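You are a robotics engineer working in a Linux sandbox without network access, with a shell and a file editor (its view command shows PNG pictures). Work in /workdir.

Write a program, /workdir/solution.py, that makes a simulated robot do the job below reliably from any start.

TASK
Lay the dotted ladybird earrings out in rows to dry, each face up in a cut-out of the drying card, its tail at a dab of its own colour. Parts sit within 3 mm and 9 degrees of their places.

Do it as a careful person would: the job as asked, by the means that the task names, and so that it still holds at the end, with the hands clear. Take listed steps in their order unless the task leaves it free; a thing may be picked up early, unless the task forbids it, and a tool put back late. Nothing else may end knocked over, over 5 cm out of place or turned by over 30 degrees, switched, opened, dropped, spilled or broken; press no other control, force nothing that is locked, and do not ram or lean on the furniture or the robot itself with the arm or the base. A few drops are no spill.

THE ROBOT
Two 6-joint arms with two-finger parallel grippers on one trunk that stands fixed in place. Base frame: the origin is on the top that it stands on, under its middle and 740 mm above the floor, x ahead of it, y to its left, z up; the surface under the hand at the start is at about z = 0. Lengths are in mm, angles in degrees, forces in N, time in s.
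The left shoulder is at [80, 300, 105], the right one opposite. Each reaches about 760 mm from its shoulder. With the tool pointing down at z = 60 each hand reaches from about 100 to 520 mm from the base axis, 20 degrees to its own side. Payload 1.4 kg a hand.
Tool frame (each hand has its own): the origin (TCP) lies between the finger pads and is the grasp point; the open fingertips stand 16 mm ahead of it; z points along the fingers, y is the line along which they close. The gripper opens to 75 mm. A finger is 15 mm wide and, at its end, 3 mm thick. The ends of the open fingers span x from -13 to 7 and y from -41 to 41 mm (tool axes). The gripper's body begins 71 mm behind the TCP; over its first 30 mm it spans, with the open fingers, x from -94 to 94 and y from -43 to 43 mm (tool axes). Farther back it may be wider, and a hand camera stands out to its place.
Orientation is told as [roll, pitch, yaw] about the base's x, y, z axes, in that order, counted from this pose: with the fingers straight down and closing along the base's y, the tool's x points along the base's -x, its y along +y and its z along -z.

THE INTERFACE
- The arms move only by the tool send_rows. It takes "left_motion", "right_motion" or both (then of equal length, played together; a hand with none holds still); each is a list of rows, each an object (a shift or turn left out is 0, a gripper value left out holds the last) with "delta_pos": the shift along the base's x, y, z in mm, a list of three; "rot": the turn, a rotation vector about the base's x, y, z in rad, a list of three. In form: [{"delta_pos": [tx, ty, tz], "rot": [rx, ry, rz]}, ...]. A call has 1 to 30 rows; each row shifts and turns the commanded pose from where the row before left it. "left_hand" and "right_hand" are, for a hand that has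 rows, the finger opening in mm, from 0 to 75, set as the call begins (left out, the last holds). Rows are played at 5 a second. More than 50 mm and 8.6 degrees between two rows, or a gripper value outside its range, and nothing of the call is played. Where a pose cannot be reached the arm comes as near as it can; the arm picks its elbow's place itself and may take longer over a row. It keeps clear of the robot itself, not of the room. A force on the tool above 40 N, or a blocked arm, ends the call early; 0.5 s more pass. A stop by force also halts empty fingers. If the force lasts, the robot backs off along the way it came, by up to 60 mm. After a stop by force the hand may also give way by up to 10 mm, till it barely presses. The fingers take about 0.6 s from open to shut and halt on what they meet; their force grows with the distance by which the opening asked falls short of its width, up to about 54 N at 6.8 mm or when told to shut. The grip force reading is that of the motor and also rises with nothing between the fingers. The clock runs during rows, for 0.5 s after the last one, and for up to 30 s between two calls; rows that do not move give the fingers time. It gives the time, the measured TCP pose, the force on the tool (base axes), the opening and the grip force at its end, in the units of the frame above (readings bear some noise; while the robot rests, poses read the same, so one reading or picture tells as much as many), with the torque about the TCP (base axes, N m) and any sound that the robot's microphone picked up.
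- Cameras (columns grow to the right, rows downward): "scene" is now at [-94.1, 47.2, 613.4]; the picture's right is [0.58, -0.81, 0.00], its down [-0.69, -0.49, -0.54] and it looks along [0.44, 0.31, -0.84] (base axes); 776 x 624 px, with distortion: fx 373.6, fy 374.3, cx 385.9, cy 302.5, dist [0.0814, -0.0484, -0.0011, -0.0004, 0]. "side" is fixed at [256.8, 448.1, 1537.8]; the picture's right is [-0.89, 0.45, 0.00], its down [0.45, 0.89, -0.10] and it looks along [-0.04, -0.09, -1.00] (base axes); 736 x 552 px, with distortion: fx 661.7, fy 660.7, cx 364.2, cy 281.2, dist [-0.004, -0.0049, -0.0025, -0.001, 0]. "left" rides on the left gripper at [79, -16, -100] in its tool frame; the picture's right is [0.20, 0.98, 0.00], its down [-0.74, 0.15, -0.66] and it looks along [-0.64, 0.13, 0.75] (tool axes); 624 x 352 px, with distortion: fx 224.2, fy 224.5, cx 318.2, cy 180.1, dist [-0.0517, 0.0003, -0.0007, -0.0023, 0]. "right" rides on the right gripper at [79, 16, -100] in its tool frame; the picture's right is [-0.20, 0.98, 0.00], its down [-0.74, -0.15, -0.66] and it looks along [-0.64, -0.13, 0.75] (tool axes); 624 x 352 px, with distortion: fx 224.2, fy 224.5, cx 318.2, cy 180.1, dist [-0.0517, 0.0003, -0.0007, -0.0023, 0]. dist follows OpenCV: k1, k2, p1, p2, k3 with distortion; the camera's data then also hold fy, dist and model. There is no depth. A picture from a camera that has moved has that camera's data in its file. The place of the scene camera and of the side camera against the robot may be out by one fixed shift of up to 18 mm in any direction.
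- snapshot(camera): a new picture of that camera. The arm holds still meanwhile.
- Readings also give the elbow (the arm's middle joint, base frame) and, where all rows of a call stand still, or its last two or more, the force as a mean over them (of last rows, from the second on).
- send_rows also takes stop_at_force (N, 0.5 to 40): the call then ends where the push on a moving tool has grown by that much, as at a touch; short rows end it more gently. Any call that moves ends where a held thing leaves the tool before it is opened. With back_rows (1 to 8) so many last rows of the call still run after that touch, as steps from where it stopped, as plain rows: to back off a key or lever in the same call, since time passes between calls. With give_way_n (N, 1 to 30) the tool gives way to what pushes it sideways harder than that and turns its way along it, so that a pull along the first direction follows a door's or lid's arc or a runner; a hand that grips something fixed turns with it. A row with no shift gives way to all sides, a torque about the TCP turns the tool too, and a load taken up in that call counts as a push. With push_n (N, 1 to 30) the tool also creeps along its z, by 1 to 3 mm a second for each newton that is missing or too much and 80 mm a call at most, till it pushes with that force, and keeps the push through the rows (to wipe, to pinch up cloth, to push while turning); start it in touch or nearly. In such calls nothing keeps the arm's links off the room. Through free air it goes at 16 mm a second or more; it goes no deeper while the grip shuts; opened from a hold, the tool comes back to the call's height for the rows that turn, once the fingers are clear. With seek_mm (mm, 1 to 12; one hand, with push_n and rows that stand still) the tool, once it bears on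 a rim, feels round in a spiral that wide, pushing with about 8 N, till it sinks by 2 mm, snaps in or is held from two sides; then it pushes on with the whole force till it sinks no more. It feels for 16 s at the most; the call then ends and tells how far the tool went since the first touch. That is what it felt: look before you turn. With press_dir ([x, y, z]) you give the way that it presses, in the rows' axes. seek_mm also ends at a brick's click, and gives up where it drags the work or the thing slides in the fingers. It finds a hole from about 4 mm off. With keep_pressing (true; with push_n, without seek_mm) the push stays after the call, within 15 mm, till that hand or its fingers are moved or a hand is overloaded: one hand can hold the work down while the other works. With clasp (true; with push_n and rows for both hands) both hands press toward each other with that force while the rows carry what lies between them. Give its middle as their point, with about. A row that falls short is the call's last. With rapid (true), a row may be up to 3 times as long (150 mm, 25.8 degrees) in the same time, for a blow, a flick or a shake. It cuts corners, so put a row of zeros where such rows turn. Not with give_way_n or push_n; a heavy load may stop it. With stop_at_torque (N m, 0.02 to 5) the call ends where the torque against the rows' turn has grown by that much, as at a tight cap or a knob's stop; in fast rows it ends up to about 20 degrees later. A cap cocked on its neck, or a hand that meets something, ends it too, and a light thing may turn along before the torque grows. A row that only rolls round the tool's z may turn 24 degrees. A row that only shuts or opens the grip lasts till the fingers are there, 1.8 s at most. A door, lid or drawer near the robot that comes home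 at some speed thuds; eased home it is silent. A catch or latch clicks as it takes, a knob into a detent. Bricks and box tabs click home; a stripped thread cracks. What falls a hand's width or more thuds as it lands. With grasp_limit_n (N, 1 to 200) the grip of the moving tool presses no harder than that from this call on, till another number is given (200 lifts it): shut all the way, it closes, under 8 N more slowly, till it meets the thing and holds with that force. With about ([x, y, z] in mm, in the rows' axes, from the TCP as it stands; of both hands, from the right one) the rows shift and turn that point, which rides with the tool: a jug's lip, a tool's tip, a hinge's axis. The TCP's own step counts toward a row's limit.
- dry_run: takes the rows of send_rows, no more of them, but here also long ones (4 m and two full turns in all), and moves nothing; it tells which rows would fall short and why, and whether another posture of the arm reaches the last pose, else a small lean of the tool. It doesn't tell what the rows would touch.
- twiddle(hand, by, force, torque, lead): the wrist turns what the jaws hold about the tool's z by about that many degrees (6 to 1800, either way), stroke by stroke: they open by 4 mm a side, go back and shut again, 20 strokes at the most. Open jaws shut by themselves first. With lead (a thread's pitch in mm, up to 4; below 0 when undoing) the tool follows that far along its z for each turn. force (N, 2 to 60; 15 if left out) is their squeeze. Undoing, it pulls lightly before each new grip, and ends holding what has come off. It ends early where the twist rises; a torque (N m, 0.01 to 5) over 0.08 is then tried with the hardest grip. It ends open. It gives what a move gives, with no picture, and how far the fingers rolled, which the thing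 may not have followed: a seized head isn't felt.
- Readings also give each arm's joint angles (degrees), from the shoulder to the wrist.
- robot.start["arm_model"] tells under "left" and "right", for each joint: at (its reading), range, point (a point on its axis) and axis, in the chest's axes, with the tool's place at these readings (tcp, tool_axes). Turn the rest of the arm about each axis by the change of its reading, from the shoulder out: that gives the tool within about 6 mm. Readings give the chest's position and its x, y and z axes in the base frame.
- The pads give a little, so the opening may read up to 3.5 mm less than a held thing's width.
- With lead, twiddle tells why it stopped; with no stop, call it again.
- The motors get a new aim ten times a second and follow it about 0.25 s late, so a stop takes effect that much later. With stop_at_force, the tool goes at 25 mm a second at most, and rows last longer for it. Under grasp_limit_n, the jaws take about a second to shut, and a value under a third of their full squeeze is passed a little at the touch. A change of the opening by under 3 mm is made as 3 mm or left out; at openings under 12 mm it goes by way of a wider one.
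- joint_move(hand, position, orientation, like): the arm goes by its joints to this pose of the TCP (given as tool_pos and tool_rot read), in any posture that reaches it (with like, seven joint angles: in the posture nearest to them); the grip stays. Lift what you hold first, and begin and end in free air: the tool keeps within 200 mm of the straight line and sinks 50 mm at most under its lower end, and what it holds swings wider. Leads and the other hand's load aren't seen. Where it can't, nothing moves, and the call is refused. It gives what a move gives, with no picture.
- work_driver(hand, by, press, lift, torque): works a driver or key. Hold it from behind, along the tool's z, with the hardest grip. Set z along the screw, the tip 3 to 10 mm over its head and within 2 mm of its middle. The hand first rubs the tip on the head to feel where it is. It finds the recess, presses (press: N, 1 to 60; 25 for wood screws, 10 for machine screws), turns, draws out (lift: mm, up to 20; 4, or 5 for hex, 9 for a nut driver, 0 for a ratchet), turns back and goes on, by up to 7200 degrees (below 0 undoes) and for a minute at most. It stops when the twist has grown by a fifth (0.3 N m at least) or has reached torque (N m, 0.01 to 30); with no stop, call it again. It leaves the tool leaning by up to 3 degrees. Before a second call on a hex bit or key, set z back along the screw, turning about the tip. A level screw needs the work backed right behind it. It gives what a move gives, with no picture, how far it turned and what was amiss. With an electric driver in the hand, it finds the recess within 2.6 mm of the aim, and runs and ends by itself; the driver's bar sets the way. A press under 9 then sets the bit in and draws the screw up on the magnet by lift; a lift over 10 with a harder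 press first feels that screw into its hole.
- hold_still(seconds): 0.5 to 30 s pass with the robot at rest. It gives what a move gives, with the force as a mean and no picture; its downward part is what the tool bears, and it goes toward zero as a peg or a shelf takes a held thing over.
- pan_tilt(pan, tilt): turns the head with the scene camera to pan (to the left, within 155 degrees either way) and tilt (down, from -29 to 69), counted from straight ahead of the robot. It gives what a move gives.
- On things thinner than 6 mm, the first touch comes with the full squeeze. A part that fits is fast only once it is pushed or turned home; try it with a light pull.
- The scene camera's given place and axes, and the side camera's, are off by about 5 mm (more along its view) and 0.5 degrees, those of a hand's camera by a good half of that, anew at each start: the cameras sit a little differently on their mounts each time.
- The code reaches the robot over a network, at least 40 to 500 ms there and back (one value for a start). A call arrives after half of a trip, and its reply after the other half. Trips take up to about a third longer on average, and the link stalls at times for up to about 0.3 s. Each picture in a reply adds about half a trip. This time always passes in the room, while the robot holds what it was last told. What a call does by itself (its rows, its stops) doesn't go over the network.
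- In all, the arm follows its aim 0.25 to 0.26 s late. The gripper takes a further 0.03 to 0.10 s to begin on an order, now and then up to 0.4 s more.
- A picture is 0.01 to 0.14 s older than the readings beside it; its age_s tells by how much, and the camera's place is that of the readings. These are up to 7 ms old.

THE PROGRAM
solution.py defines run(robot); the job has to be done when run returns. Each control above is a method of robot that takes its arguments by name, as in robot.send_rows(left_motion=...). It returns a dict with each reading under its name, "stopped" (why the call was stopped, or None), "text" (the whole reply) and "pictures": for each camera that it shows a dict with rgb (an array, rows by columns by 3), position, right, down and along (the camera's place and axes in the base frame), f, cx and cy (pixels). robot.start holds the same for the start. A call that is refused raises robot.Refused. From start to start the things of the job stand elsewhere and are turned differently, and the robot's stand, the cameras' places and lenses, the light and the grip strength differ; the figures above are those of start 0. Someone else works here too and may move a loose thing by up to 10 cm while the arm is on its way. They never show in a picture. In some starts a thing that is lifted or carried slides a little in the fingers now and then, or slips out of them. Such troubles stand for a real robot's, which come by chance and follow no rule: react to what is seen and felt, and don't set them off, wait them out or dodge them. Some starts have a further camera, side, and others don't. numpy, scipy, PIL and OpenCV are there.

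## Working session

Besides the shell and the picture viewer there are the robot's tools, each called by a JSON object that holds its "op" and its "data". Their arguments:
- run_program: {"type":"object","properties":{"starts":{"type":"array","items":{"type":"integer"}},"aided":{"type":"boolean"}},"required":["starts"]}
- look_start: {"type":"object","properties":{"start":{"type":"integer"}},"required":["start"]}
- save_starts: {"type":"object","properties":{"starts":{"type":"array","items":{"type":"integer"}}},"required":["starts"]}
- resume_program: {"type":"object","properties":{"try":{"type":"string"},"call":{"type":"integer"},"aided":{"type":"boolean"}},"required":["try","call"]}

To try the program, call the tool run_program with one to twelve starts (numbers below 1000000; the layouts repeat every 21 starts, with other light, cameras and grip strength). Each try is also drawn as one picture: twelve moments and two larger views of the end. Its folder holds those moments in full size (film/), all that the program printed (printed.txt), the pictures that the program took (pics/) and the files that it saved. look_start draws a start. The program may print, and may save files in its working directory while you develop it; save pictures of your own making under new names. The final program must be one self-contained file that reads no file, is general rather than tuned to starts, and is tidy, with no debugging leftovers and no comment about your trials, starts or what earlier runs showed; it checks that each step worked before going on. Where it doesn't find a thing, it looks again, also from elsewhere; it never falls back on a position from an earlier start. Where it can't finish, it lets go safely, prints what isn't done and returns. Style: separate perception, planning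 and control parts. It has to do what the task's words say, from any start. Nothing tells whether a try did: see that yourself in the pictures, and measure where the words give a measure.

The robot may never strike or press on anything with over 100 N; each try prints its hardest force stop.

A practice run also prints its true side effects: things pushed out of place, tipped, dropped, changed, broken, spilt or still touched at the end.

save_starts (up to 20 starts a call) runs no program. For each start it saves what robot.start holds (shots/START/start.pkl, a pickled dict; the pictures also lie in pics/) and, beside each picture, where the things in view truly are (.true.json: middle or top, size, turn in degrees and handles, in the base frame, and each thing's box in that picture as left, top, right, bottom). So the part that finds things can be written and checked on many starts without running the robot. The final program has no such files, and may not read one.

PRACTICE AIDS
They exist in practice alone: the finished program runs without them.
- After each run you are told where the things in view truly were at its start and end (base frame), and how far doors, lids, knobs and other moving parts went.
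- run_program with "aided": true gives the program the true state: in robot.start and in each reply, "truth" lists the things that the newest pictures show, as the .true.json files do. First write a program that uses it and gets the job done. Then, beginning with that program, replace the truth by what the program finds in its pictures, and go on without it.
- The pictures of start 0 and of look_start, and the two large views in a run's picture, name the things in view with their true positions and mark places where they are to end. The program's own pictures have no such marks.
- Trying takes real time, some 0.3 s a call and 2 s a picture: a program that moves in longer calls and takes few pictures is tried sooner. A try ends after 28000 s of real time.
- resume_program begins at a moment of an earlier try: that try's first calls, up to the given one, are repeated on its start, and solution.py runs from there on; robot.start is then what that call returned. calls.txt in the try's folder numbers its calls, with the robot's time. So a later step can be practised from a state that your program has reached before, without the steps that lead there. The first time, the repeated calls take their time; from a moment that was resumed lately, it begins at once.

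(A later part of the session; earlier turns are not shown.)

```bash
cd /workdir; cat src/20_card.py src/30_earring.py
```

```text
# ======================================================================================
# Perception: the card
# ======================================================================================
# Card frame: origin in the middle of its top face, x from the dabs toward the hooks, z up.

COLOURS = ("red", "yellow", "green", "white")
CARD_HALF = np.array([85.0, 155.0])
CARD_TOP = 10.3
SLOT_DEPTH = 2.25
SLOT_TAILS = np.array([(x, 36.0 * (3.5 - i), 0.0) for x in (25.0, -53.0) for i in range(8)])
SLOT_WIDE, SLOT_NARROW = (24.0, 10.05), (46.0, 7.05)     # where each part ends, its half width
DABS = SLOT_TAILS + (-7.3, 0.0, 0.5)


def card_edges():
    """Points on the card's edges, their normals toward the top face, and their slot (or -1)."""
    rows = []
    (step, wide), (end, narrow) = SLOT_WIDE, SLOT_NARROW
    for slot, (x, y, _) in enumerate(SLOT_TAILS):
        for side in (-1, 1):
            for part in (0.12, 0.37, 0.63, 0.88):
                rows.append((x + step * part, y + side * wide, 0, side, slot))
                rows.append((x + step + (end - step) * part, y + side * narrow, 0, side, slot))
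            for part in (0.25, 0.7):
                rows.append((x, y + side * part * wide, -1, 0, slot))
                rows.append((x + end, y + side * part * narrow, 1, 0, slot))
    for side in (-1, 1):
        rows += [(side * CARD_HALF[0], y, -side, 0, -1) for y in np.linspace(-149, 149, 50)]
        rows += [(x, side * CARD_HALF[1], 0, -side, -1) for x in np.linspace(-79, 79, 28)]
    rows = np.array(rows, float)
    zeros = np.zeros(len(rows))
    return np.c_[rows[:, :2], zeros], np.c_[rows[:, 2:4], zeros], rows[:, 4].astype(int)


EDGE_POINTS, EDGE_NORMALS, EDGE_SLOTS = card_edges()


def warmth(rgb):
    """Red over blue, from -1 to 1: high on the card, whatever its shade."""
    return (rgb[..., 0] - rgb[..., 2]) / (rgb[..., 0] + rgb[..., 2] + 12.0)


@dataclass
class CardFit:
    seen: np.ndarray          # the card's pose in the camera's frame
    share: float              # share of the edge points in view that were found
    count: int


def find_edges(picture, image, seen, reach, keep):
    """The strongest rise within reach pixels across each of the kept edge points."""
    points, normals = EDGE_POINTS[keep], EDGE_NORMALS[keep]
    at = picture.pixels(apply(seen, points))
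    along = picture.pixels(apply(seen, points + np.cross(normals, (0, 0, 0.5)))) - at
    across = np.c_[along[:, 1], -along[:, 0]] / (np.linalg.norm(along, axis=1)[:, None] + 1e-9)
    outward = ((picture.pixels(apply(seen, points + 0.5 * normals)) - at) * across).sum(1)
    across *= np.sign(outward)[:, None]
    steps = np.arange(-reach - 1, reach + 1.01, 0.25)
    profile = sample(image, at[:, None] + steps[None, :, None] * across[:, None])
    rise = profile[:, 8:] - profile[:, :-8]
    best = rise.argmax(1)
    rows, peak = np.arange(len(best)), np.clip(best, 2, rise.shape[1] - 3)
    before, top, after = (rise[rows, peak + k] for k in (-2, 0, 2))
    shift = steps[peak + 4] + 0.25 * (before - after) / np.minimum(before - 2 * top + after, -1e-6)
    found = (best == peak) & (top > 3 + 0.12 * np.abs(profile).max(1)) & (np.abs(shift) < reach)
    return points[found], (at + shift[:, None] * across)[found], across[found]


def fit_card(picture, seen, reaches=(6, 4, 2.5, 2)):
    """Refine the card's pose in the camera's frame on its edges; None if too few are found."""
    image = cv2.GaussianBlur(picture.rgb[..., 0] - picture.rgb[..., 2], (0, 0), 0.6)
    prior = np.diag([1 / 8.0] * 3 + [1 / rad(3)] * 3)
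    for reach in reaches:
        points = apply(seen, EDGE_POINTS)
        keep = picture.shows(points, reach + 2)
        if keep.sum() < 40:
            return None
        points, edge, across = find_edges(picture, image, seen, reach, keep)
        if len(points) < 30:
            return None
        weights = np.ones(len(points))
        for _ in range(5):
            trials = seen @ step_pose(np.vstack([np.zeros(6), np.diag([1e-2] * 3 + [1e-4] * 3)]))
            errors = ((picture.pixels(apply(trials, points)) - edge) * across).sum(-1)
            jacobian = ((errors[1:] - errors[0]).T / ([1e-2] * 3 + [1e-4] * 3))
            weights = 1 / (1 + (errors[0] / (reach / 6)) ** 2)
            weight = (jacobian.T * weights) @ jacobian
            seen = seen @ step_pose(-np.linalg.solve(weight + prior ** 2, (jacobian.T * weights) @ errors[0]))
    count = int((np.abs(errors[0]) < 0.7).sum())
    return CardFit(seen, count / keep.sum(), count)


def card_template(scale, size):
    """What the card adds to card_clues, as weights; the middle of the image is its middle."""
    x, y = (np.indices((size, size))[::-1] - (size - 1) / 2) * scale

    def box(x0, x1, y0, half):
        return (x > x0) & (x < x1) & (np.abs(y - y0) < half)

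    face = box(-CARD_HALF[0], CARD_HALF[0], 0, CARD_HALF[1])
    border = box(-CARD_HALF[0] - 12, CARD_HALF[0] + 12, 0, CARD_HALF[1] + 12) & ~face
    slots, dabs = np.zeros_like(face), np.zeros_like(face)
    for (tail, middle, _), dab in zip(SLOT_TAILS, DABS):
        for end, half in (SLOT_WIDE, SLOT_NARROW):
            slots |= box(tail, tail + end, middle, half)
        dabs |= np.hypot(x - dab[0], y - dab[1]) < 5
    top = face & ~slots & ~dabs
    return np.dstack([0.4 * top - 1.0 * border, 0.4 * top - 1.0 * slots, 3.0 * dabs - 0.1 * top]).astype(np.float32)


def card_clues(top):
    """Per cell of a top view: how brown it is, how much lighter than its surroundings, how dab-like."""
    view, valid, scale = 128 * top.rgb, top.valid, top.scale
    brown = np.clip((warmth(view) - 0.12) / 0.15, 0, 1) * (view[..., 1] > view[..., 2])
    light = np.log(view[..., 0] + 8)
    lighter = np.clip((light - cv2.GaussianBlur(light, (0, 0), 14 / scale)) / 0.25, -1, 1)
    hue = view / (view.sum(-1, keepdims=True) + 24)
    card_hue = np.median(hue[brown > 0.9], 0) if (brown > 0.9).any() else hue.mean((0, 1))
    odd = np.clip(np.linalg.norm(hue - card_hue, axis=-1) / 0.15, 0, 1) * (view.max(-1) > 50)
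    among_brown = np.clip(2 * cv2.GaussianBlur(brown, (0, 0), 12 / scale) - 0.5, 0, 1)
    return (np.dstack([brown, lighter * among_brown, odd * among_brown]) * valid[..., None]).astype(np.float32)


def search_card(pictures, middle, half, yaws):
    """The card's pose that best explains the pictures, within half of middle and among yaws."""
    scale, size = 2.5, 153
    clues = card_clues(TopView(pictures, middle, np.asarray(half) + scale * (size - 1) / 2, scale, CARD_TOP))
    template, best = card_template(scale, size), (-np.inf, None)
    for yaw in yaws:
        turn = cv2.getRotationMatrix2D(((size - 1) / 2,) * 2, -np.degrees(yaw), 1.0)
        scores = cv2.matchTemplate(clues, cv2.warpAffine(template, turn, (size, size)), cv2.TM_CCORR)
        _, score, _, at = cv2.minMaxLoc(scores)
        if score > best[0]:
            best = (score, flat_pose(*(np.asarray(middle) - half + scale * np.array(at)), yaw, CARD_TOP))
    return best[1]


DAB_TINTS = np.array([(0.1, -1.0, -1.0), (0.32, 0.36, -0.6), (-0.75, 0.1, -0.77), (0.38, 0.62, 0.93)])


def read_dabs(picture, seen):
    """Each dab's index in COLOURS, judged against the card beside it; -1 where it can't be told."""
    ring = 2.2 * axis_turn(2, np.arange(6) * np.pi / 3)[:, :, 0]
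    offsets = np.vstack([ring, [(0, 0, 0), (0, 12, 0), (0, -12, 0), (-9, 0, 0)]])
    points = apply(seen, (DABS[:, None] + offsets).reshape(-1, 3))
    clear = picture.shows(points)
    colours = sample(picture.rgb, picture.pixels(points)).reshape(len(DABS), -1, 3)
    tint = np.log((np.median(colours[:, :7], 1) + 4) / (np.median(colours[:, 7:], 1) + 4))
    misses = np.linalg.norm(tint[:, None] - DAB_TINTS, axis=-1)
    sure = clear.reshape(len(DABS), -1).all(1) & (misses.min(1) < 0.65 * np.linalg.norm(tint, axis=1))
    return np.where(sure, misses.argmin(1), -1)


def dab_votes(picture, seen, dabs):
    """How many dabs show the colour known for them, less twice those that show another."""
    read = read_dabs(picture, seen)
    both = (read >= 0) & (dabs >= 0)
    return int((read == dabs)[both].sum() - 2 * (read != dabs)[both].sum())


def settle_card(picture, seen, dabs):
    """Fit the card from a rough pose that may be out by whole cut-outs."""
    reaches = (10, 8, 6, 4, 2.5, 2)
    first = fit_card(picture, seen, reaches)
    if first is None:
        return None
    shifts = [(78.0 * row, 36.0 * column, 0.0) for row in (-1, 0, 1) for column in range(-4, 5)]
    poses = [first.seen @ pose(place=shift) for shift in sorted(shifts, key=np.linalg.norm)]
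    poses.sort(key=lambda m: -dab_votes(picture, m, dabs))
    fits = [fit for fit in (fit_card(picture, m, reaches[2:]) for m in poses[:4]) if fit]
    return max(fits, default=None,
               key=lambda fit: fit.share + 0.02 * dab_votes(picture, fit.seen, dabs))


# ======================================================================================
# Perception: the earrings
# ======================================================================================
# Earring frame: origin in the middle of the body's underside, x toward the hook, z up.

DOME_MIDDLE, DOME_HALF = np.array([0.0, 0.0, 4.5]), np.array([10.2, 8.3, 5.0])
RIM_HALF = np.array([11.0, 9.0])
MARKS = ((-5.7, 2.95, 1.3, 1.3), (-1.47, 5.15, 1.3, 1.25), (3.1, 3.55, 1.3, 1.3),   # x, |y| and half axes:
         (8.4, 0.0, 2.0, 3.9), (-3.0, 0.0, 9.0, 0.3))                               # dots, head and seam
HOOK_CORNERS = np.array([(11.1, 2.5), (15.0, 5.0), (29.2, 4.9), (32.05, 2.1)])
HOOK_HEIGHT = 0.6


def dome_points(step=0.9, blur=0.55):
    """Points on the dome, and how much paint, rather than black, shows round each."""
    x, y = np.meshgrid(np.arange(-12, 12.01, 0.1), np.arange(-9.9, 9.91, 0.1))
    black = np.any([np.hypot((x - mx) / a, (np.abs(y) - my) / b) < 1 for mx, my, a, b in MARKS], 0)
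    paint = ndimage.gaussian_filter(1.0 - black, 10 * blur)
    x, y, paint = (grid[::round(10 * step), ::round(10 * step)] for grid in (x, y, paint))
    out = np.hypot(x / DOME_HALF[0], y / DOME_HALF[1])
    inside = out < 0.95
    return np.c_[x[inside], y[inside], DOME_MIDDLE[2] + DOME_HALF[2] * np.sqrt(1 - out[inside] ** 2)], paint[inside]


def hook_points():
    """Points along the wire loop."""
    corners = HOOK_CORNERS
    parts = ((0, (0.5,)), (1, np.linspace(0.05, 0.95, 8)), (2, (0.3, 0.7)))
    half = [corners[i] + part * (corners[i + 1] - corners[i]) for i, along in parts for part in along]
    half += [corners[3] * (1, part) for part in (0.25, 0.75)]
    return np.array([(x, side * y, HOOK_HEIGHT) for x, y in half for side in (-1, 1)])


DOME, DOME_PAINT = dome_points()
HOOK = hook_points()
RIM = np.array([(*RIM_HALF * (np.cos(angle), np.sin(angle)), 3.6) for angle in np.arange(32) * np.pi / 16])
PAINT_CHANNELS = np.float32([(1.0, -0.3, -0.3), (0.5, 0.5, -0.5), (-0.3, 1.0, -0.3), (0.3, 0.35, 0.35)])
PAINT_HUES = np.float32([(0.67, 0.17, 0.16), (0.5, 0.4, 0.1), (0.27, 0.53, 0.2), (0.33, 0.33, 0.34)])
GOLD_HUE = np.float32([0.45, 0.32, 0.23])


def hue_of(rgb):
    return (rgb + 0.02) / (rgb + 0.02).sum(-1, keepdims=True)


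def behind_dome(points, eye, size=0.98):
    """Whether the dome stands between the eye and these points (earring frame)."""
    start, way = (points - DOME_MIDDLE) / DOME_HALF, (eye[..., None, :] - points) / DOME_HALF
    nearest = np.maximum(-(start * way).sum(-1) / (way * way).sum(-1), 0)
    return np.linalg.norm(start + nearest[..., None] * way, axis=-1) < size


def with_domes(picture, poses):
    """The picture, with what lies behind earrings at these poses counted as hidden."""
    frames = [inverse(m) @ picture.pose for m in poses]
    covered = copy(picture)
    covered.hidden = lambda points: np.any(
        [picture.hidden(points)] + [behind_dome(apply(m, points), m[:3, 3], 1.2) for m in frames], 0)
    return covered


@dataclass
class EarringFit:
    seen: np.ndarray          # the earring's pose in the camera's frame
    colour: int               # the colour that its paint comes nearest to
    pattern: float            # how well dots, seam and head match, up to 1
    score: float              # the same with what outline and hook add

    def shows(self, colour):
        """Whether this is an earring of that colour, seen from its face."""
        return self.colour == colour and self.pattern > 0.45 and self.score > 0.92


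class EarringView:
    """The part of a picture round an earring of some colour, as evidence for its parts."""

    ZOOM = 3
    WEIGHTS = (1.0, 0.4, 0.5)
    STEPS = np.r_[[0.1] * 3, [0.005] * 3]

    def __init__(self, picture, seen, colour):
        self.picture = picture
        middle = apply(seen, DOME_MIDDLE[None])
        self.scale = self.ZOOM * picture.focal[0] / middle[0, 2]
        reach = int(55 * self.scale / self.ZOOM)
        at = np.clip(picture.pixels(middle)[0], 0, np.array(picture.rgb.shape[1::-1]) - 1).astype(int)
        self.corner = np.maximum(at - reach, 0)
        crop = picture.rgb[self.corner[1]:at[1] + reach, self.corner[0]:at[0] + reach] / np.float32(picture.neutral)
        rgb = np.maximum(cv2.resize(crop, None, fx=self.ZOOM, fy=self.ZOOM, interpolation=cv2.INTER_CUBIC), 0)
        self.marks = np.maximum(self.blurred(rgb @ PAINT_CHANNELS[colour], 0.3), 0) + 0.01
        hue = hue_of(self.blurred(rgb, 0.4))
        to_paint, to_gold = (np.linalg.norm(hue - other, axis=-1) for other in (PAINT_HUES[colour], GOLD_HUE))
        self.paint = 2 * to_gold / (to_paint + to_gold)
        light = np.log(self.blurred(rgb, 0.25) + 0.12)
        wire = np.tanh(np.maximum(self.ridges(light[..., 0] - light[..., 2], 1.5) / 0.2,
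                                  self.ridges(light[..., 0], 1.2) / 0.4))
        self.wire, self.wide_wire = 1.3 * self.blurred(wire, 0.4), 1.9 * self.blurred(wire, 0.9)

    def blurred(self, image, width):
        return cv2.GaussianBlur(image, (0, 0), width * self.scale)

    def ridges(self, image, radius):
        return cv2.morphologyEx(image, cv2.MORPH_TOPHAT, disk(radius * self.scale))

    def visible(self, seen):
        """The points of dome, rim and hook that show at this pose, and the dome's pattern at its points."""
        eye = inverse(seen)[:3, 3]
        normals = (DOME - DOME_MIDDLE) / DOME_HALF ** 2
        facing = normals @ eye / np.linalg.norm(normals, axis=1) / np.linalg.norm(eye)
        shown = self.picture.shows(apply(seen, np.vstack([DOME, RIM, HOOK])))
        dome, rim, hook = np.split(shown, np.cumsum([len(DOME), len(RIM)]))
        dome &= facing > 0.2
        hook &= ~behind_dome(HOOK + (0, 0, 0.4), eye, 1.05)
        rim &= ~behind_dome(RIM, eye, 1.05)
        return DOME[dome], RIM[rim], HOOK[hook], DOME_PAINT[dome], facing[dome]

    def evidence(self, seen, steps, visible, rough=False):
        """How clearly pattern, outline and hook show at the poses that these small steps lead to."""
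        dome, rim, hook, paint, facing = visible
        if len(dome) < 40 or len(rim) < 4:
            return np.zeros((len(steps), 3))
        trials = seen @ step_pose(np.vstack([np.zeros(6), np.diag(self.STEPS)]))
        uv = (self.picture.pixels(apply(trials, np.vstack([dome, rim, hook]))) - self.corner + 0.5) * self.ZOOM - 0.5
        uv = np.float32(uv[0] + np.tensordot(steps / self.STEPS, uv[1:] - uv[0], 1))
        on_dome, on_rim, on_hook = np.split(uv, np.cumsum([len(dome), len(rim)]), 1)

        def look_up(image, at):
            return cv2.remap(image, np.ascontiguousarray(at), None, cv2.INTER_LINEAR, borderMode=cv2.BORDER_REPLICATE)

        x, y, z = (dome / DOME_HALF).T
        weights = np.sqrt(facing / facing.sum())
        shading = np.linalg.qr(weights[:, None] * np.c_[np.ones(len(x)), x, y, z, x * x, x * y])[0]
        marks = look_up(self.marks, on_dome)
        marks = weights * np.log(np.vstack([paint, marks / marks.mean(1, keepdims=True)]) + 0.5)
        marks -= marks @ shading @ shading.T
        pattern = marks[1:] @ marks[0] / np.sqrt((marks[0] @ marks[0]) * ((marks[1:] ** 2).sum(1) + 0.03 ** 2))
        inner = facing * (paint > 0.9)
        outline = look_up(self.paint, on_dome) @ inner / inner.sum() - look_up(self.paint, on_rim).mean(1)
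        wire = look_up(self.wide_wire if rough else self.wire, on_hook).sum(1) if len(hook) else np.zeros(len(steps))
        return np.c_[pattern, outline, wire / max(len(hook), 14)]

    def search(self, seen, reach, yaws):
        """The best poses, with unlike yaws, among shifts up to reach in the earring's own plane."""
        shifts = np.arange(-reach, reach + 0.1, 1.0)
        steps = np.array([(x, y, 0, 0, 0, 0) for x in shifts for y in shifts if np.hypot(x, y) < reach + 1])
        found = []
        for yaw in yaws:
            turned = seen @ flat_pose(0, 0, yaw)
            scores = self.evidence(turned, steps, self.visible(turned), True) @ self.WEIGHTS
            found.append((scores.max(), yaw, turned @ step_pose(steps[scores.argmax()])))
        best = []
        for _, yaw, m in sorted(found, key=lambda entry: -entry[0]):
            if all(abs(wrapped(yaw - other)) > rad(20) for other, _ in best):
                best.append((yaw, m))
        return [m for _, m in best[:2]]

    def refine(self, seen, spread):
        """Climb to the best pose; spread says how freely each of its six numbers may change."""
        rng, spread = np.random.default_rng(0), np.asarray(spread, float)
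        visible, mean = self.visible(seen), np.zeros(6)
        cover = np.diag(np.minimum(spread, [0.8] * 3 + [rad(3)] * 3) ** 2)
        for _ in range(10):
            steps = rng.multivariate_normal(mean, cover, 200)
            scores = self.evidence(seen @ step_pose(mean), steps - mean, visible) @ self.WEIGHTS
            scores -= 0.004 * ((steps / np.maximum(spread, 1e-6)) ** 2).sum(1)
            best = steps[np.argsort(-scores)[:30]]
            cover = (best - mean).T @ (best - mean) / len(best)
            mean = best.mean(0)
        return self.judge(seen @ step_pose(mean))

    def judge(self, seen):
        visible = self.visible(seen)
        evidence = self.evidence(seen, np.zeros((1, 6)), visible)[0]
        points = visible[0] if len(visible[0]) else DOME
        rgb = np.median(sample(self.picture.rgb, self.picture.pixels(apply(seen, points))), 0)
        colour = np.linalg.norm(hue_of(rgb / self.picture.neutral) - PAINT_HUES, axis=1).argmin()
        return EarringFit(seen, int(colour), evidence[0], evidence @ self.WEIGHTS)


def fit_lying(picture, guess, colour, reach=5, yaws=rad(np.arange(0, 360, 6))):
    """Fit an earring that lies flat and face up near guess, a level pose; None if none shows there."""
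    seen = inverse(picture.pose) @ guess
    if not picture.inside(picture.pixels(apply(seen, DOME_MIDDLE[None])), 8)[0]:
        return None
    view = EarringView(picture, seen, colour)
    fits = [view.refine(start, (5, 5, 0, 0, 0, rad(20))) for start in view.search(seen, reach, yaws)]
    return max((fit for fit in fits if fit.shows(colour)), key=lambda fit: fit.score, default=None)
```

```bash
cd /workdir; cat src/35_room.py src/40_model.py src/45_scene.py
```

```text
# ======================================================================================
# Perception: the table and what stands on it
# ======================================================================================

TABLE_MIDDLE, TABLE_HALF = np.array([300.0, 0.0]), np.array([420.0, 930.0])


def robot_cover(camera, capsules, bases, margin=14.0):
    """A test of which points, given in the frame of a camera at this pose, the robot hides."""
    spheres = [(centre, radius) for a, b, radius in capsules
               for centre in apply(inverse(camera), np.linspace(a, b, int(np.linalg.norm(b - a) / radius) + 2))]

    def hidden(points):
        rays = points / np.linalg.norm(points, axis=-1, keepdims=True)
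        places = apply(camera, points)
        behind = np.zeros(points.shape[:-1], bool)
        for centre, radius in spheres:
            if centre @ centre > (2 * radius + margin) ** 2:
                behind |= rays @ centre > np.sqrt(centre @ centre - (radius + margin) ** 2)
        for base in bases:
            behind |= to_box(places[..., :2] - base[:2], PLATE_HALF[:2] - 10) < margin
        return behind

    return hidden


def table_colour(picture, card=None):
    """The colour of the bare table in a picture, beside the card if that is known; None if none shows."""
    points = np.mgrid[0:440:10, -800:800:10, 0:1].reshape(3, -1).T.astype(float)
    if card is not None:
        points = points[to_box(apply(inverse(card), points)[:, :2], CARD_HALF) > 15]
    seen = apply(inverse(picture.pose), points)
    seen = seen[picture.shows(seen)]
    seen = seen[np.argsort(np.linalg.norm(seen, axis=1))[:max(400, len(seen) // 2)]]
    return np.median(sample(picture.rgb, picture.pixels(seen)), 0) if len(seen) > 30 else None


def paints(rgb):
    """How much white-balanced colours look red, yellow and green; about 1 for a match."""
    red, green, blue = np.moveaxis(rgb, -1, 0)
    excess = np.stack([(red - 1.45 * np.maximum(green, blue)) / 0.35, (np.minimum(red, 1.25 * green) - 2 * blue) / 0.3,
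                       (green - np.maximum(red, blue)) / 0.3], -1)
    return np.clip(excess / (rgb.max(-1, keepdims=True) + 0.15), 0, 1.3)


def find_spots(top):
    """Places in a top view that look like an earring's body, with their colours, the clearest first."""
    radius = round(19 / top.scale)
    ring = disk(radius) - np.pad(disk(radius - 1), 1)
    ground = ndimage.percentile_filter(top.blurred(top.rgb[..., 1], 2.0), 88, footprint=ring)
    coloured = paints(top.rgb)
    strengths = np.dstack([top.blurred(coloured, 4.5) - 1.3 * top.blurred(coloured, 18.0),
                           2.5 * (top.blurred(top.rgb.min(-1), 3.5) / np.maximum(ground, 0.5) - 1)])
    strength = np.where(ndimage.binary_erosion(top.valid, disk(4 / top.scale)), strengths.max(-1), 0)
    peaks = (strength == cv2.dilate(strength, disk(14 / top.scale))) & (strength > 0.24)
    order = np.argsort(-strength[peaks])
    return list(zip(top.points[peaks][order], strengths[peaks].argmax(-1)[order]))


def lies_on_table(top, place):
    """Whether bare table surrounds this place."""
    ring = top.cells(place + 21 * axis_turn(2, np.arange(24) * np.pi / 12)[:, :, 0])
    rgb = top.rgb[ring][top.valid[ring]]
    level = rgb.mean(-1) + 1e-3
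    plain = (np.abs(rgb / level[:, None] - 1).max(-1) < 0.14) & (level > 0.55) & (level < 1.4)
    return len(rgb) > 6 and plain.mean() > 0.65


class Room:
    """How far points are from all that may stand up from the table, as the scene camera saw it.

    Whatever isn't bare table is taken to rise as high as it can without hiding bare table behind it.
    Overhangs can't be told from one viewpoint, so the far upper part of the room counts as wall.
    """

    CELL, HEIGHT = 8.0, 720.0
    OVERHANG = np.array([470.0, 350.0])

    def __init__(self, top, eye, card, spots):
        self.walls = [self.find_wall(top, side) for side in (-1, 1)]
        self.top, self.taken = top, self.find_taken(top, card, spots)
        self.corner = np.r_[top.corner, 0.0]
        axes = [np.arange(low, low + size, self.CELL)
                for low, size in zip(self.corner, np.r_[2 * TABLE_HALF, self.HEIGHT])]
        points = np.stack(np.meshgrid(*axes, indexing="ij"), -1)
        shadows = eye + (points - eye) * (eye[2] / np.maximum(eye[2] - points[..., 2:], 1.0))
        rows, columns = top.cells(shadows)
        backed = self.taken[rows, columns] | (np.abs(shadows[..., :2] - TABLE_MIDDLE) > TABLE_HALF).any(-1)
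        solid = np.logical_and.accumulate(backed, -1)
        self.distances = self.CELL * (ndimage.distance_transform_edt(~solid) - ndimage.distance_transform_edt(solid)
                                      + solid - 0.5)

    @staticmethod
    def find_wall(top, side):
        """How far to this side a straight edge runs along the whole table."""
        light = np.log(top.blurred(top.rgb.mean(-1), 2.5) + 0.04)
        usable = ndimage.binary_erosion(top.valid, iterations=3) & (top.points[..., 0] < 620)
        drop = np.where(usable, side * (np.roll(light, 1, 0) - np.roll(light, -1, 0)), 0)
        drop = ndimage.maximum_filter1d(drop, 3, 0)
        y = side * top.points[:, 0, 1]
        edge = ((drop > 0.06).sum(1) > np.maximum(0.6 * usable.sum(1), 150 / top.scale)) & (y > 380)
        return y[edge].min() + top.scale if edge.any() else np.inf

    def find_taken(self, top, card, spots):
        """The cells of the top view that are cut off from the bare table round the card."""
        light = np.log(top.blurred(top.rgb, 2.0) + 0.08)
        slopes = np.hypot(*np.gradient(light, top.scale, axis=(0, 1))).max(-1)
        seam = ndimage.maximum_filter(top.source, 5) != ndimage.minimum_filter(top.source, 5)
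        level = top.rgb.mean(-1)
        marks = top.valid & ((slopes > 0.03) & ~seam | (np.ptp(light, axis=-1) > 0.35) | (level < 0.45))
        from_card = to_box(apply(inverse(card), top.points)[..., :2], CARD_HALF)
        marks &= from_card > 20
        for place in spots:
            marks &= np.linalg.norm(top.points[..., :2] - place[:2], axis=-1) > 22
        parts, count = ndimage.label(cv2.dilate(marks.astype(np.uint8), disk(4 / top.scale)))
        large = [max(r.stop - r.start, c.stop - c.start) * top.scale > 55 for r, c in ndimage.find_objects(parts)]
        marks &= np.r_[False, large][parts]
        x, y = top.points[..., 0], top.points[..., 1]
        marks |= ~top.valid & (x > 260)
        within = (y > -self.walls[0]) & (y < self.walls[1]) & (x > -40)
        gap = disk(18 / top.scale)
        parts, _ = ndimage.label(within & (cv2.dilate(marks.astype(np.uint8), gap) == 0))
        free = np.isin(parts, parts[(from_card < 0) & (parts > 0)])
        return (cv2.dilate(free.astype(np.uint8), gap) == 0) & within

    def clearance(self, points):
        at = (points - self.corner) / self.CELL
        return ndimage.map_coordinates(self.distances, np.moveaxis(at, -1, 0), order=1, mode="nearest")

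    def wall_clearance(self, points):
        before = self.OVERHANG - points[..., ::2]
        return np.min([self.walls[1] - points[..., 1], self.walls[0] + points[..., 1],
                       np.linalg.norm(np.maximum(before, 0), axis=-1) + np.minimum(before.max(-1), 0)], 0)

    def is_table(self, points):
        return ~self.taken[self.top.cells(points)] & (self.wall_clearance(points) > 10) & (points[..., 0] > -90)


# ======================================================================================
# Perception: where the hands and the cameras truly are
# ======================================================================================

def read_tool(reading, hand):
    turn = Rotation.from_euler("xyz", reading[hand + "_tool_rot"], degrees=True).as_matrix()
    return pose(turn @ TOOL_DOWN, reading[hand + "_tool_pos"])


class HeadModel:
    """The scene camera's pose, corrected for its seat and height so that its pictures agree."""

    SPREAD = np.r_[5, 5, 8, rad([0.5] * 3), 10]
    VIEW_NOISE = np.r_[1.0, 1.0, 1.5, rad([0.3, 0.3, 0.15])]

    def __init__(self):
        self.numbers = np.zeros(7)

    def camera(self, read_pose):
        return raised(read_pose @ step_pose(self.numbers[:6]), self.numbers[6])

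    def calibrate(self, views):
        """Fit the numbers to views of the card, each (the camera's pose as read, the card as seen)."""
        read, seen = (np.array(part) for part in zip(*views))
        first = levelled(read[0] @ seen[0], CARD_TOP)

        def residuals(x):
            self.numbers = self.SPREAD * x[:7]
            misses = pose_step(inverse(first @ flat_pose(*x[7:])) @ self.camera(read) @ seen)
            return np.r_[x[:7], (misses / self.VIEW_NOISE).ravel()]

        residuals(least_squares(residuals, np.zeros(10), loss="soft_l1", f_scale=2.0, max_nfev=30).x)


class ArmModel:
    """The true poses of one hand and its camera, from the joints as read and as commanded.

    Its numbers: the joints' zero offsets, their wind-up under the motors' pull, their sag
    under the hand's weight, the place and lean of the stand, and the camera's seat.
    "True" means true to the table as the scene camera shows it.
    """

    OFFSET, WIND_UP, SAG, STAND, SEAT = np.split(np.arange(28), [6, 12, 17, 22])
    USUAL = np.r_[np.zeros(6), 0.45, 0.075, 0.09, 0.16, 0.12, 0.11,
                  rad([0.0015, 0.0011, 0.0057, 0.0057, 0.0057]), np.zeros(11)]
    SPREAD = np.r_[rad([2, 1, 1, 3, 3, 3]), 0.15, 0.04, 0.04, 0.06, 0.06, 0.06,
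                   rad([0.001, 0.001, 0.003, 0.003, 0.003]), 14, 14, 3, rad([0.7, 0.7]),
                   [2.5] * 3, rad([0.25] * 3)]
    VIEW_NOISE = np.r_[[0.5] * 3, rad([0.1] * 3)]
    HAND_MIDDLE = np.array([-40.0, 0.0, -100.0])

    def __init__(self, start, hand):
        self.kinematics = Kinematics(start, hand)
        self.read_mount = inverse(read_tool(start, hand)) @ Picture(start["pictures"][hand]).read_pose
        self.adopt(self.USUAL)

    def adopt(self, numbers):
        self.numbers = numbers
        self.mount = self.read_mount @ step_pose(numbers[self.SEAT])
        foot = pose(place=self.kinematics.base * (1, 1, 0))
        self.stand = foot @ step_pose(np.r_[numbers[self.STAND], 0]) @ inverse(foot)

    def links(self, read, command):
        """The joints' angles behind their springs."""
        return read - self.numbers[self.WIND_UP] * (command - read)

    def levers(self, links):
        """The lever of the hand's weight about each joint but the first."""
        upper, fore, wrist, tool = self.kinematics.frames(links)
        middle = apply(tool, self.HAND_MIDDLE[None])[..., 0, :]
        centre = apply(tool, -WRIST_TO_TCP[None])[..., 0, :]
        axes = [(frame[..., :3, 3], frame[..., :3, 1]) for frame in (upper, fore, wrist)]
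        axes += [(centre, wrist[..., :3, 0]), (centre, tool[..., :3, 2])]
        return np.stack([np.cross(middle - point, axis)[..., 2] for point, axis in axes], -1)

    def true_joints(self, links):
        joints = links + self.numbers[self.OFFSET]
        joints[..., 1:] += self.numbers[self.SAG] * self.levers(links)
        return joints

    def tool(self, links):
        return self.stand @ self.kinematics.tool(self.true_joints(links))

    def solve(self, tool):
        """The links' angles for true tool poses."""
        wanted = self.kinematics.joints(inverse(self.stand) @ tool)
        links = wanted - self.numbers[self.OFFSET]
        for _ in range(2):
            links = links + wanted - self.true_joints(links)
        return links

    def calibrate(self, views, card, fingertips=None):
        """Fit the numbers to views of the card, each (read, command, the card as seen), and to the
        fingertips as seen; returns the root mean square miss of each view, in noise units."""
        read, command, seen = (np.array(part) for part in zip(*views))

        def misses():
            told = card @ inverse(self.mount @ seen)
            return pose_step(inverse(self.tool(self.links(read, command))) @ told) / self.VIEW_NOISE

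        def residuals(x):
            self.adopt(self.USUAL + self.SPREAD * x)
            tips = [] if fingertips is None else (apply(self.mount, fingertips[None])[0] - TIP) / 0.25
            return np.r_[x, tips, misses().ravel()]

        residuals(least_squares(residuals, (self.numbers - self.USUAL) / self.SPREAD,
                                loss="soft_l1", f_scale=2.0, max_nfev=20, ftol=1e-3).x)
        return np.sqrt(np.mean(misses() ** 2, 1))


# ======================================================================================
# Perception: what is known of the scene
# ======================================================================================

SEATS = pose(place=SLOT_TAILS + (12.15, 0.0, -SLOT_DEPTH))
SEAT_PLAY = np.array([2.0, 2.0, rad(4)])


@dataclass(eq=False)
class Earring:
    """An earring that isn't seated yet."""
    place: np.ndarray
    colour: int
    checked: bool = False     # whether a hand's camera has shown how it lies
    handled: int = 0


class Scene:
    """The card, the earrings and the room, kept up to date from pictures."""

    def __init__(self):
        self.card = self.room = self.unseen = None
        self.head = HeadModel()
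        self.votes = np.zeros((len(DABS), len(COLOURS)))
        self.filled = np.zeros(len(DABS), bool)
        self.loose, self.false_spots, self.neutrals = [], [], {}

    @property
    def dabs(self):
        return np.where(self.votes.any(1), self.votes.argmax(1), -1)

    @property
    def seated(self):
        return self.card @ SEATS[self.filled]

    def open_slots(self, colour):
        return np.flatnonzero((self.dabs == colour) & ~self.filled)

    def from_card(self, points):
        return to_box(apply(inverse(self.card), np.atleast_2d(points))[..., :2], CARD_HALF)

    def resting(self, m):
        """The level pose on the table or on the card below this pose."""
        return levelled(m, CARD_TOP if self.from_card(m[:3, 3])[0] < 0 else 0.0)

    def others(self, earring=None):
        """The poses of all known earrings but this one."""
        return np.array([other.place for other in self.loose if other is not earring]
                        + list(self.seated)).reshape(-1, 4, 4)

    def count_dabs(self, picture, seen):
        read = read_dabs(picture, seen)
        shown = np.flatnonzero((read >= 0) & ~self.filled)
        self.votes[shown, read[shown]] += 1

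    def balance(self, picture, camera):
        """Set the picture's neutral colour from the bare table in it, else from the camera's last picture."""
        colour = table_colour(picture, self.card)
        if colour is not None:
            self.neutrals[camera] = colour
        picture.neutral = self.neutrals.get(camera, picture.neutral)

    def find_card(self, pictures):
        """Search scene pictures of the whole table for the card; returns whether it was found."""
        rough = search_card(pictures, (280.0, 0.0), (220.0, 620.0), rad(np.arange(0, 360, 4)))
        fits = [(settle_card(with_domes(picture, rough @ SEATS[self.filled]), inverse(picture.pose) @ rough, self.dabs),
                 picture) for picture in pictures]
        fits = sorted(((fit, picture) for fit, picture in fits if fit and fit.count > 120 and fit.share > 0.5),
                      key=lambda entry: -entry[0].count)
        if not fits:
            return False
        fit, picture = fits[0]
        if self.card is None:
            self.head.calibrate([(each.read_pose, other.seen) for other, each in fits
                                 if apart(each.pose @ other.seen, picture.pose @ fit.seen) < 30])
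        card = levelled(self.head.camera(picture.read_pose) @ fit.seen, CARD_TOP)
        if self.card is None or not same_place(card, self.card):
            self.card = card
        self.count_dabs(picture, fit.seen)
        return True

    def survey(self, pictures, extra):
        """Map the room and list the earrings from scene pictures; the extra ones only add earrings."""
        for picture in [*pictures, *extra]:
            picture.pose = self.head.camera(picture.read_pose)
        tops = [TopView(group, TABLE_MIDDLE, TABLE_HALF, 2.5, 3.0) for group in (pictures, extra) if group]
        spots = [spot for top in tops for spot in find_spots(top) if lies_on_table(top, spot[0])]
        eye = np.mean([each.pose[:3, 3] for each in pictures], 0)
        self.room = Room(tops[0], eye, self.card, [place for place, _ in spots])
        self.unseen = ~np.any([ndimage.binary_erosion(top.valid, iterations=4) for top in tops], 0)
        self.add_spots(spots)

    def add_spots(self, spots):
        """List the spots on the table that no known earring accounts for."""
        for place, colour in spots:
            here = flat_pose(*place[:2], 0.0)
            listed = np.array([*self.others(), *self.false_spots]).reshape(-1, 4, 4)
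            if self.room.is_table(place) and self.from_card(place)[0] > 4 and np.all(apart(listed, here) > 20):
                self.loose.append(Earring(here, int(colour)))

    def trusted(self, picture, fit):
        return (fit is not None and fit.count > 70 and fit.share > 0.5
                and dab_votes(picture, fit.seen, self.dabs) >= 2)

    def sight_card(self, picture, search):
        """The card's pose in the frame of a hand's camera whose own pose is only roughly known, or None."""
        card = self.card
        if search:
            card = search_card([picture], card[:2, 3], (60.0, 60.0), yaw_of(card) + rad(np.arange(-10, 11, 2)))
        fit = settle_card(with_domes(picture, self.seated), inverse(picture.pose) @ card, self.dabs)
        if not self.trusted(picture, fit) or fit.count < 130:
            return None
        self.count_dabs(picture, fit.seen)
        return fit.seen

    def track_card(self, picture, held=None):
        """The card's pose as a hand's picture shows it near its last place; None if it isn't there."""
        picture = with_domes(picture, [*self.seated] + ([] if held is None else [held]))
        seen = inverse(picture.pose) @ self.card
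        fit = fit_card(picture, seen, (8, 6, 4, 2.5, 2))
        if not self.trusted(picture, fit):
            fit = settle_card(picture, seen, self.dabs)
            if not self.trusted(picture, fit):
                return None
        self.card = levelled(picture.pose @ fit.seen, CARD_TOP)
        return picture.pose @ fit.seen

    def unlisted(self, picture, middle, spare=None):
        """Yield the fits of the earrings in a hand's picture that aren't listed, or are the spare one;
        those nearest to middle, a pose, come first."""
        top = TopView([picture], middle[:2, 3], (140.0, 140.0), 2.0, middle[2, 3] + 5)
        known = [*self.others(spare), *self.card @ pose(place=DABS)]
        guesses = [(self.resting(pose(place=place)), colour) for place, colour in find_spots(top)
                   if self.room.is_table(place) and apart(np.array(known), pose(place=place)).min() > 9]
        if spare is not None:
            guesses.append((spare.place, spare.colour))
        for guess, colour in sorted(guesses, key=lambda entry: apart(entry[0], middle))[:8]:
            fit = fit_lying(picture, guess, colour, 6)
            if fit and np.all(apart(self.others(spare), picture.pose @ fit.seen) > 12):
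                yield fit

    def find_earring(self, picture, earring):
        """Bring an earring's pose up to date from a hand's picture; returns whether it was found."""
        earring.checked = False
        for fit in self.unlisted(picture, earring.place, earring):
            place = self.resting(picture.pose @ fit.seen)
            if fit.colour == earring.colour or apart(place, earring.place) < 15:
                earring.place, earring.colour, earring.checked = place, fit.colour, True
                break
        return earring.checked

    def scan(self, picture, place):
        """List the earrings that a hand's picture shows round a place, and note that part as seen."""
        for fit in self.unlisted(picture, self.resting(pose(place=place))):
            self.loose.append(Earring(self.resting(picture.pose @ fit.seen), fit.colour))
        near = np.linalg.norm(self.room.top.points - place, axis=-1) < 140
        self.unseen[near] &= ~picture.shows(apply(inverse(picture.pose), self.room.top.points[near]), 10)

    def reopen(self, slot):
        """Count a cut-out as open, and have it looked at for what may lie there."""
        self.filled[slot] = False
        self.loose.append(Earring(self.resting(self.card @ SEATS[slot]), self.dabs[slot]))

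    def slot_under(self, earring):
        """The open cut-out of its colour in or on which an earring lies, or None."""
        return next((slot for slot in self.open_slots(earring.colour)
                     if apart(self.card @ SEATS[slot], earring.place) < 8), None)

    def is_seated(self, picture, card, slot):
        """Whether a picture, which shows the card at this pose, shows an earring lying right in a cut-out."""
        seat = card @ SEATS[slot]
        fit = fit_lying(picture, seat, self.dabs[slot], 4, rad(np.arange(-10, 11, 5)))
        if fit is None:
            return False
        miss = pose_step(inverse(seat) @ picture.pose @ fit.seen)[[0, 1, 5]]
        return np.all(np.abs(miss) < SEAT_PLAY)


def same_place(a, b, shift=8.0, turn=rad(2.5)):
    return apart(a, b) < shift and abs(wrapped(yaw_of(a) - yaw_of(b))) < turn


def fit_held(picture, mount, held, colour):
    """Refine a held earring's pose in the tool frame; None if it doesn't show there."""
    seen = inverse(mount) @ held
    fit = EarringView(picture, seen, colour).refine(seen, (3, 1, 0, 0, 0, rad(8)))
    return mount @ fit.seen if fit.shows(colour) else None
```

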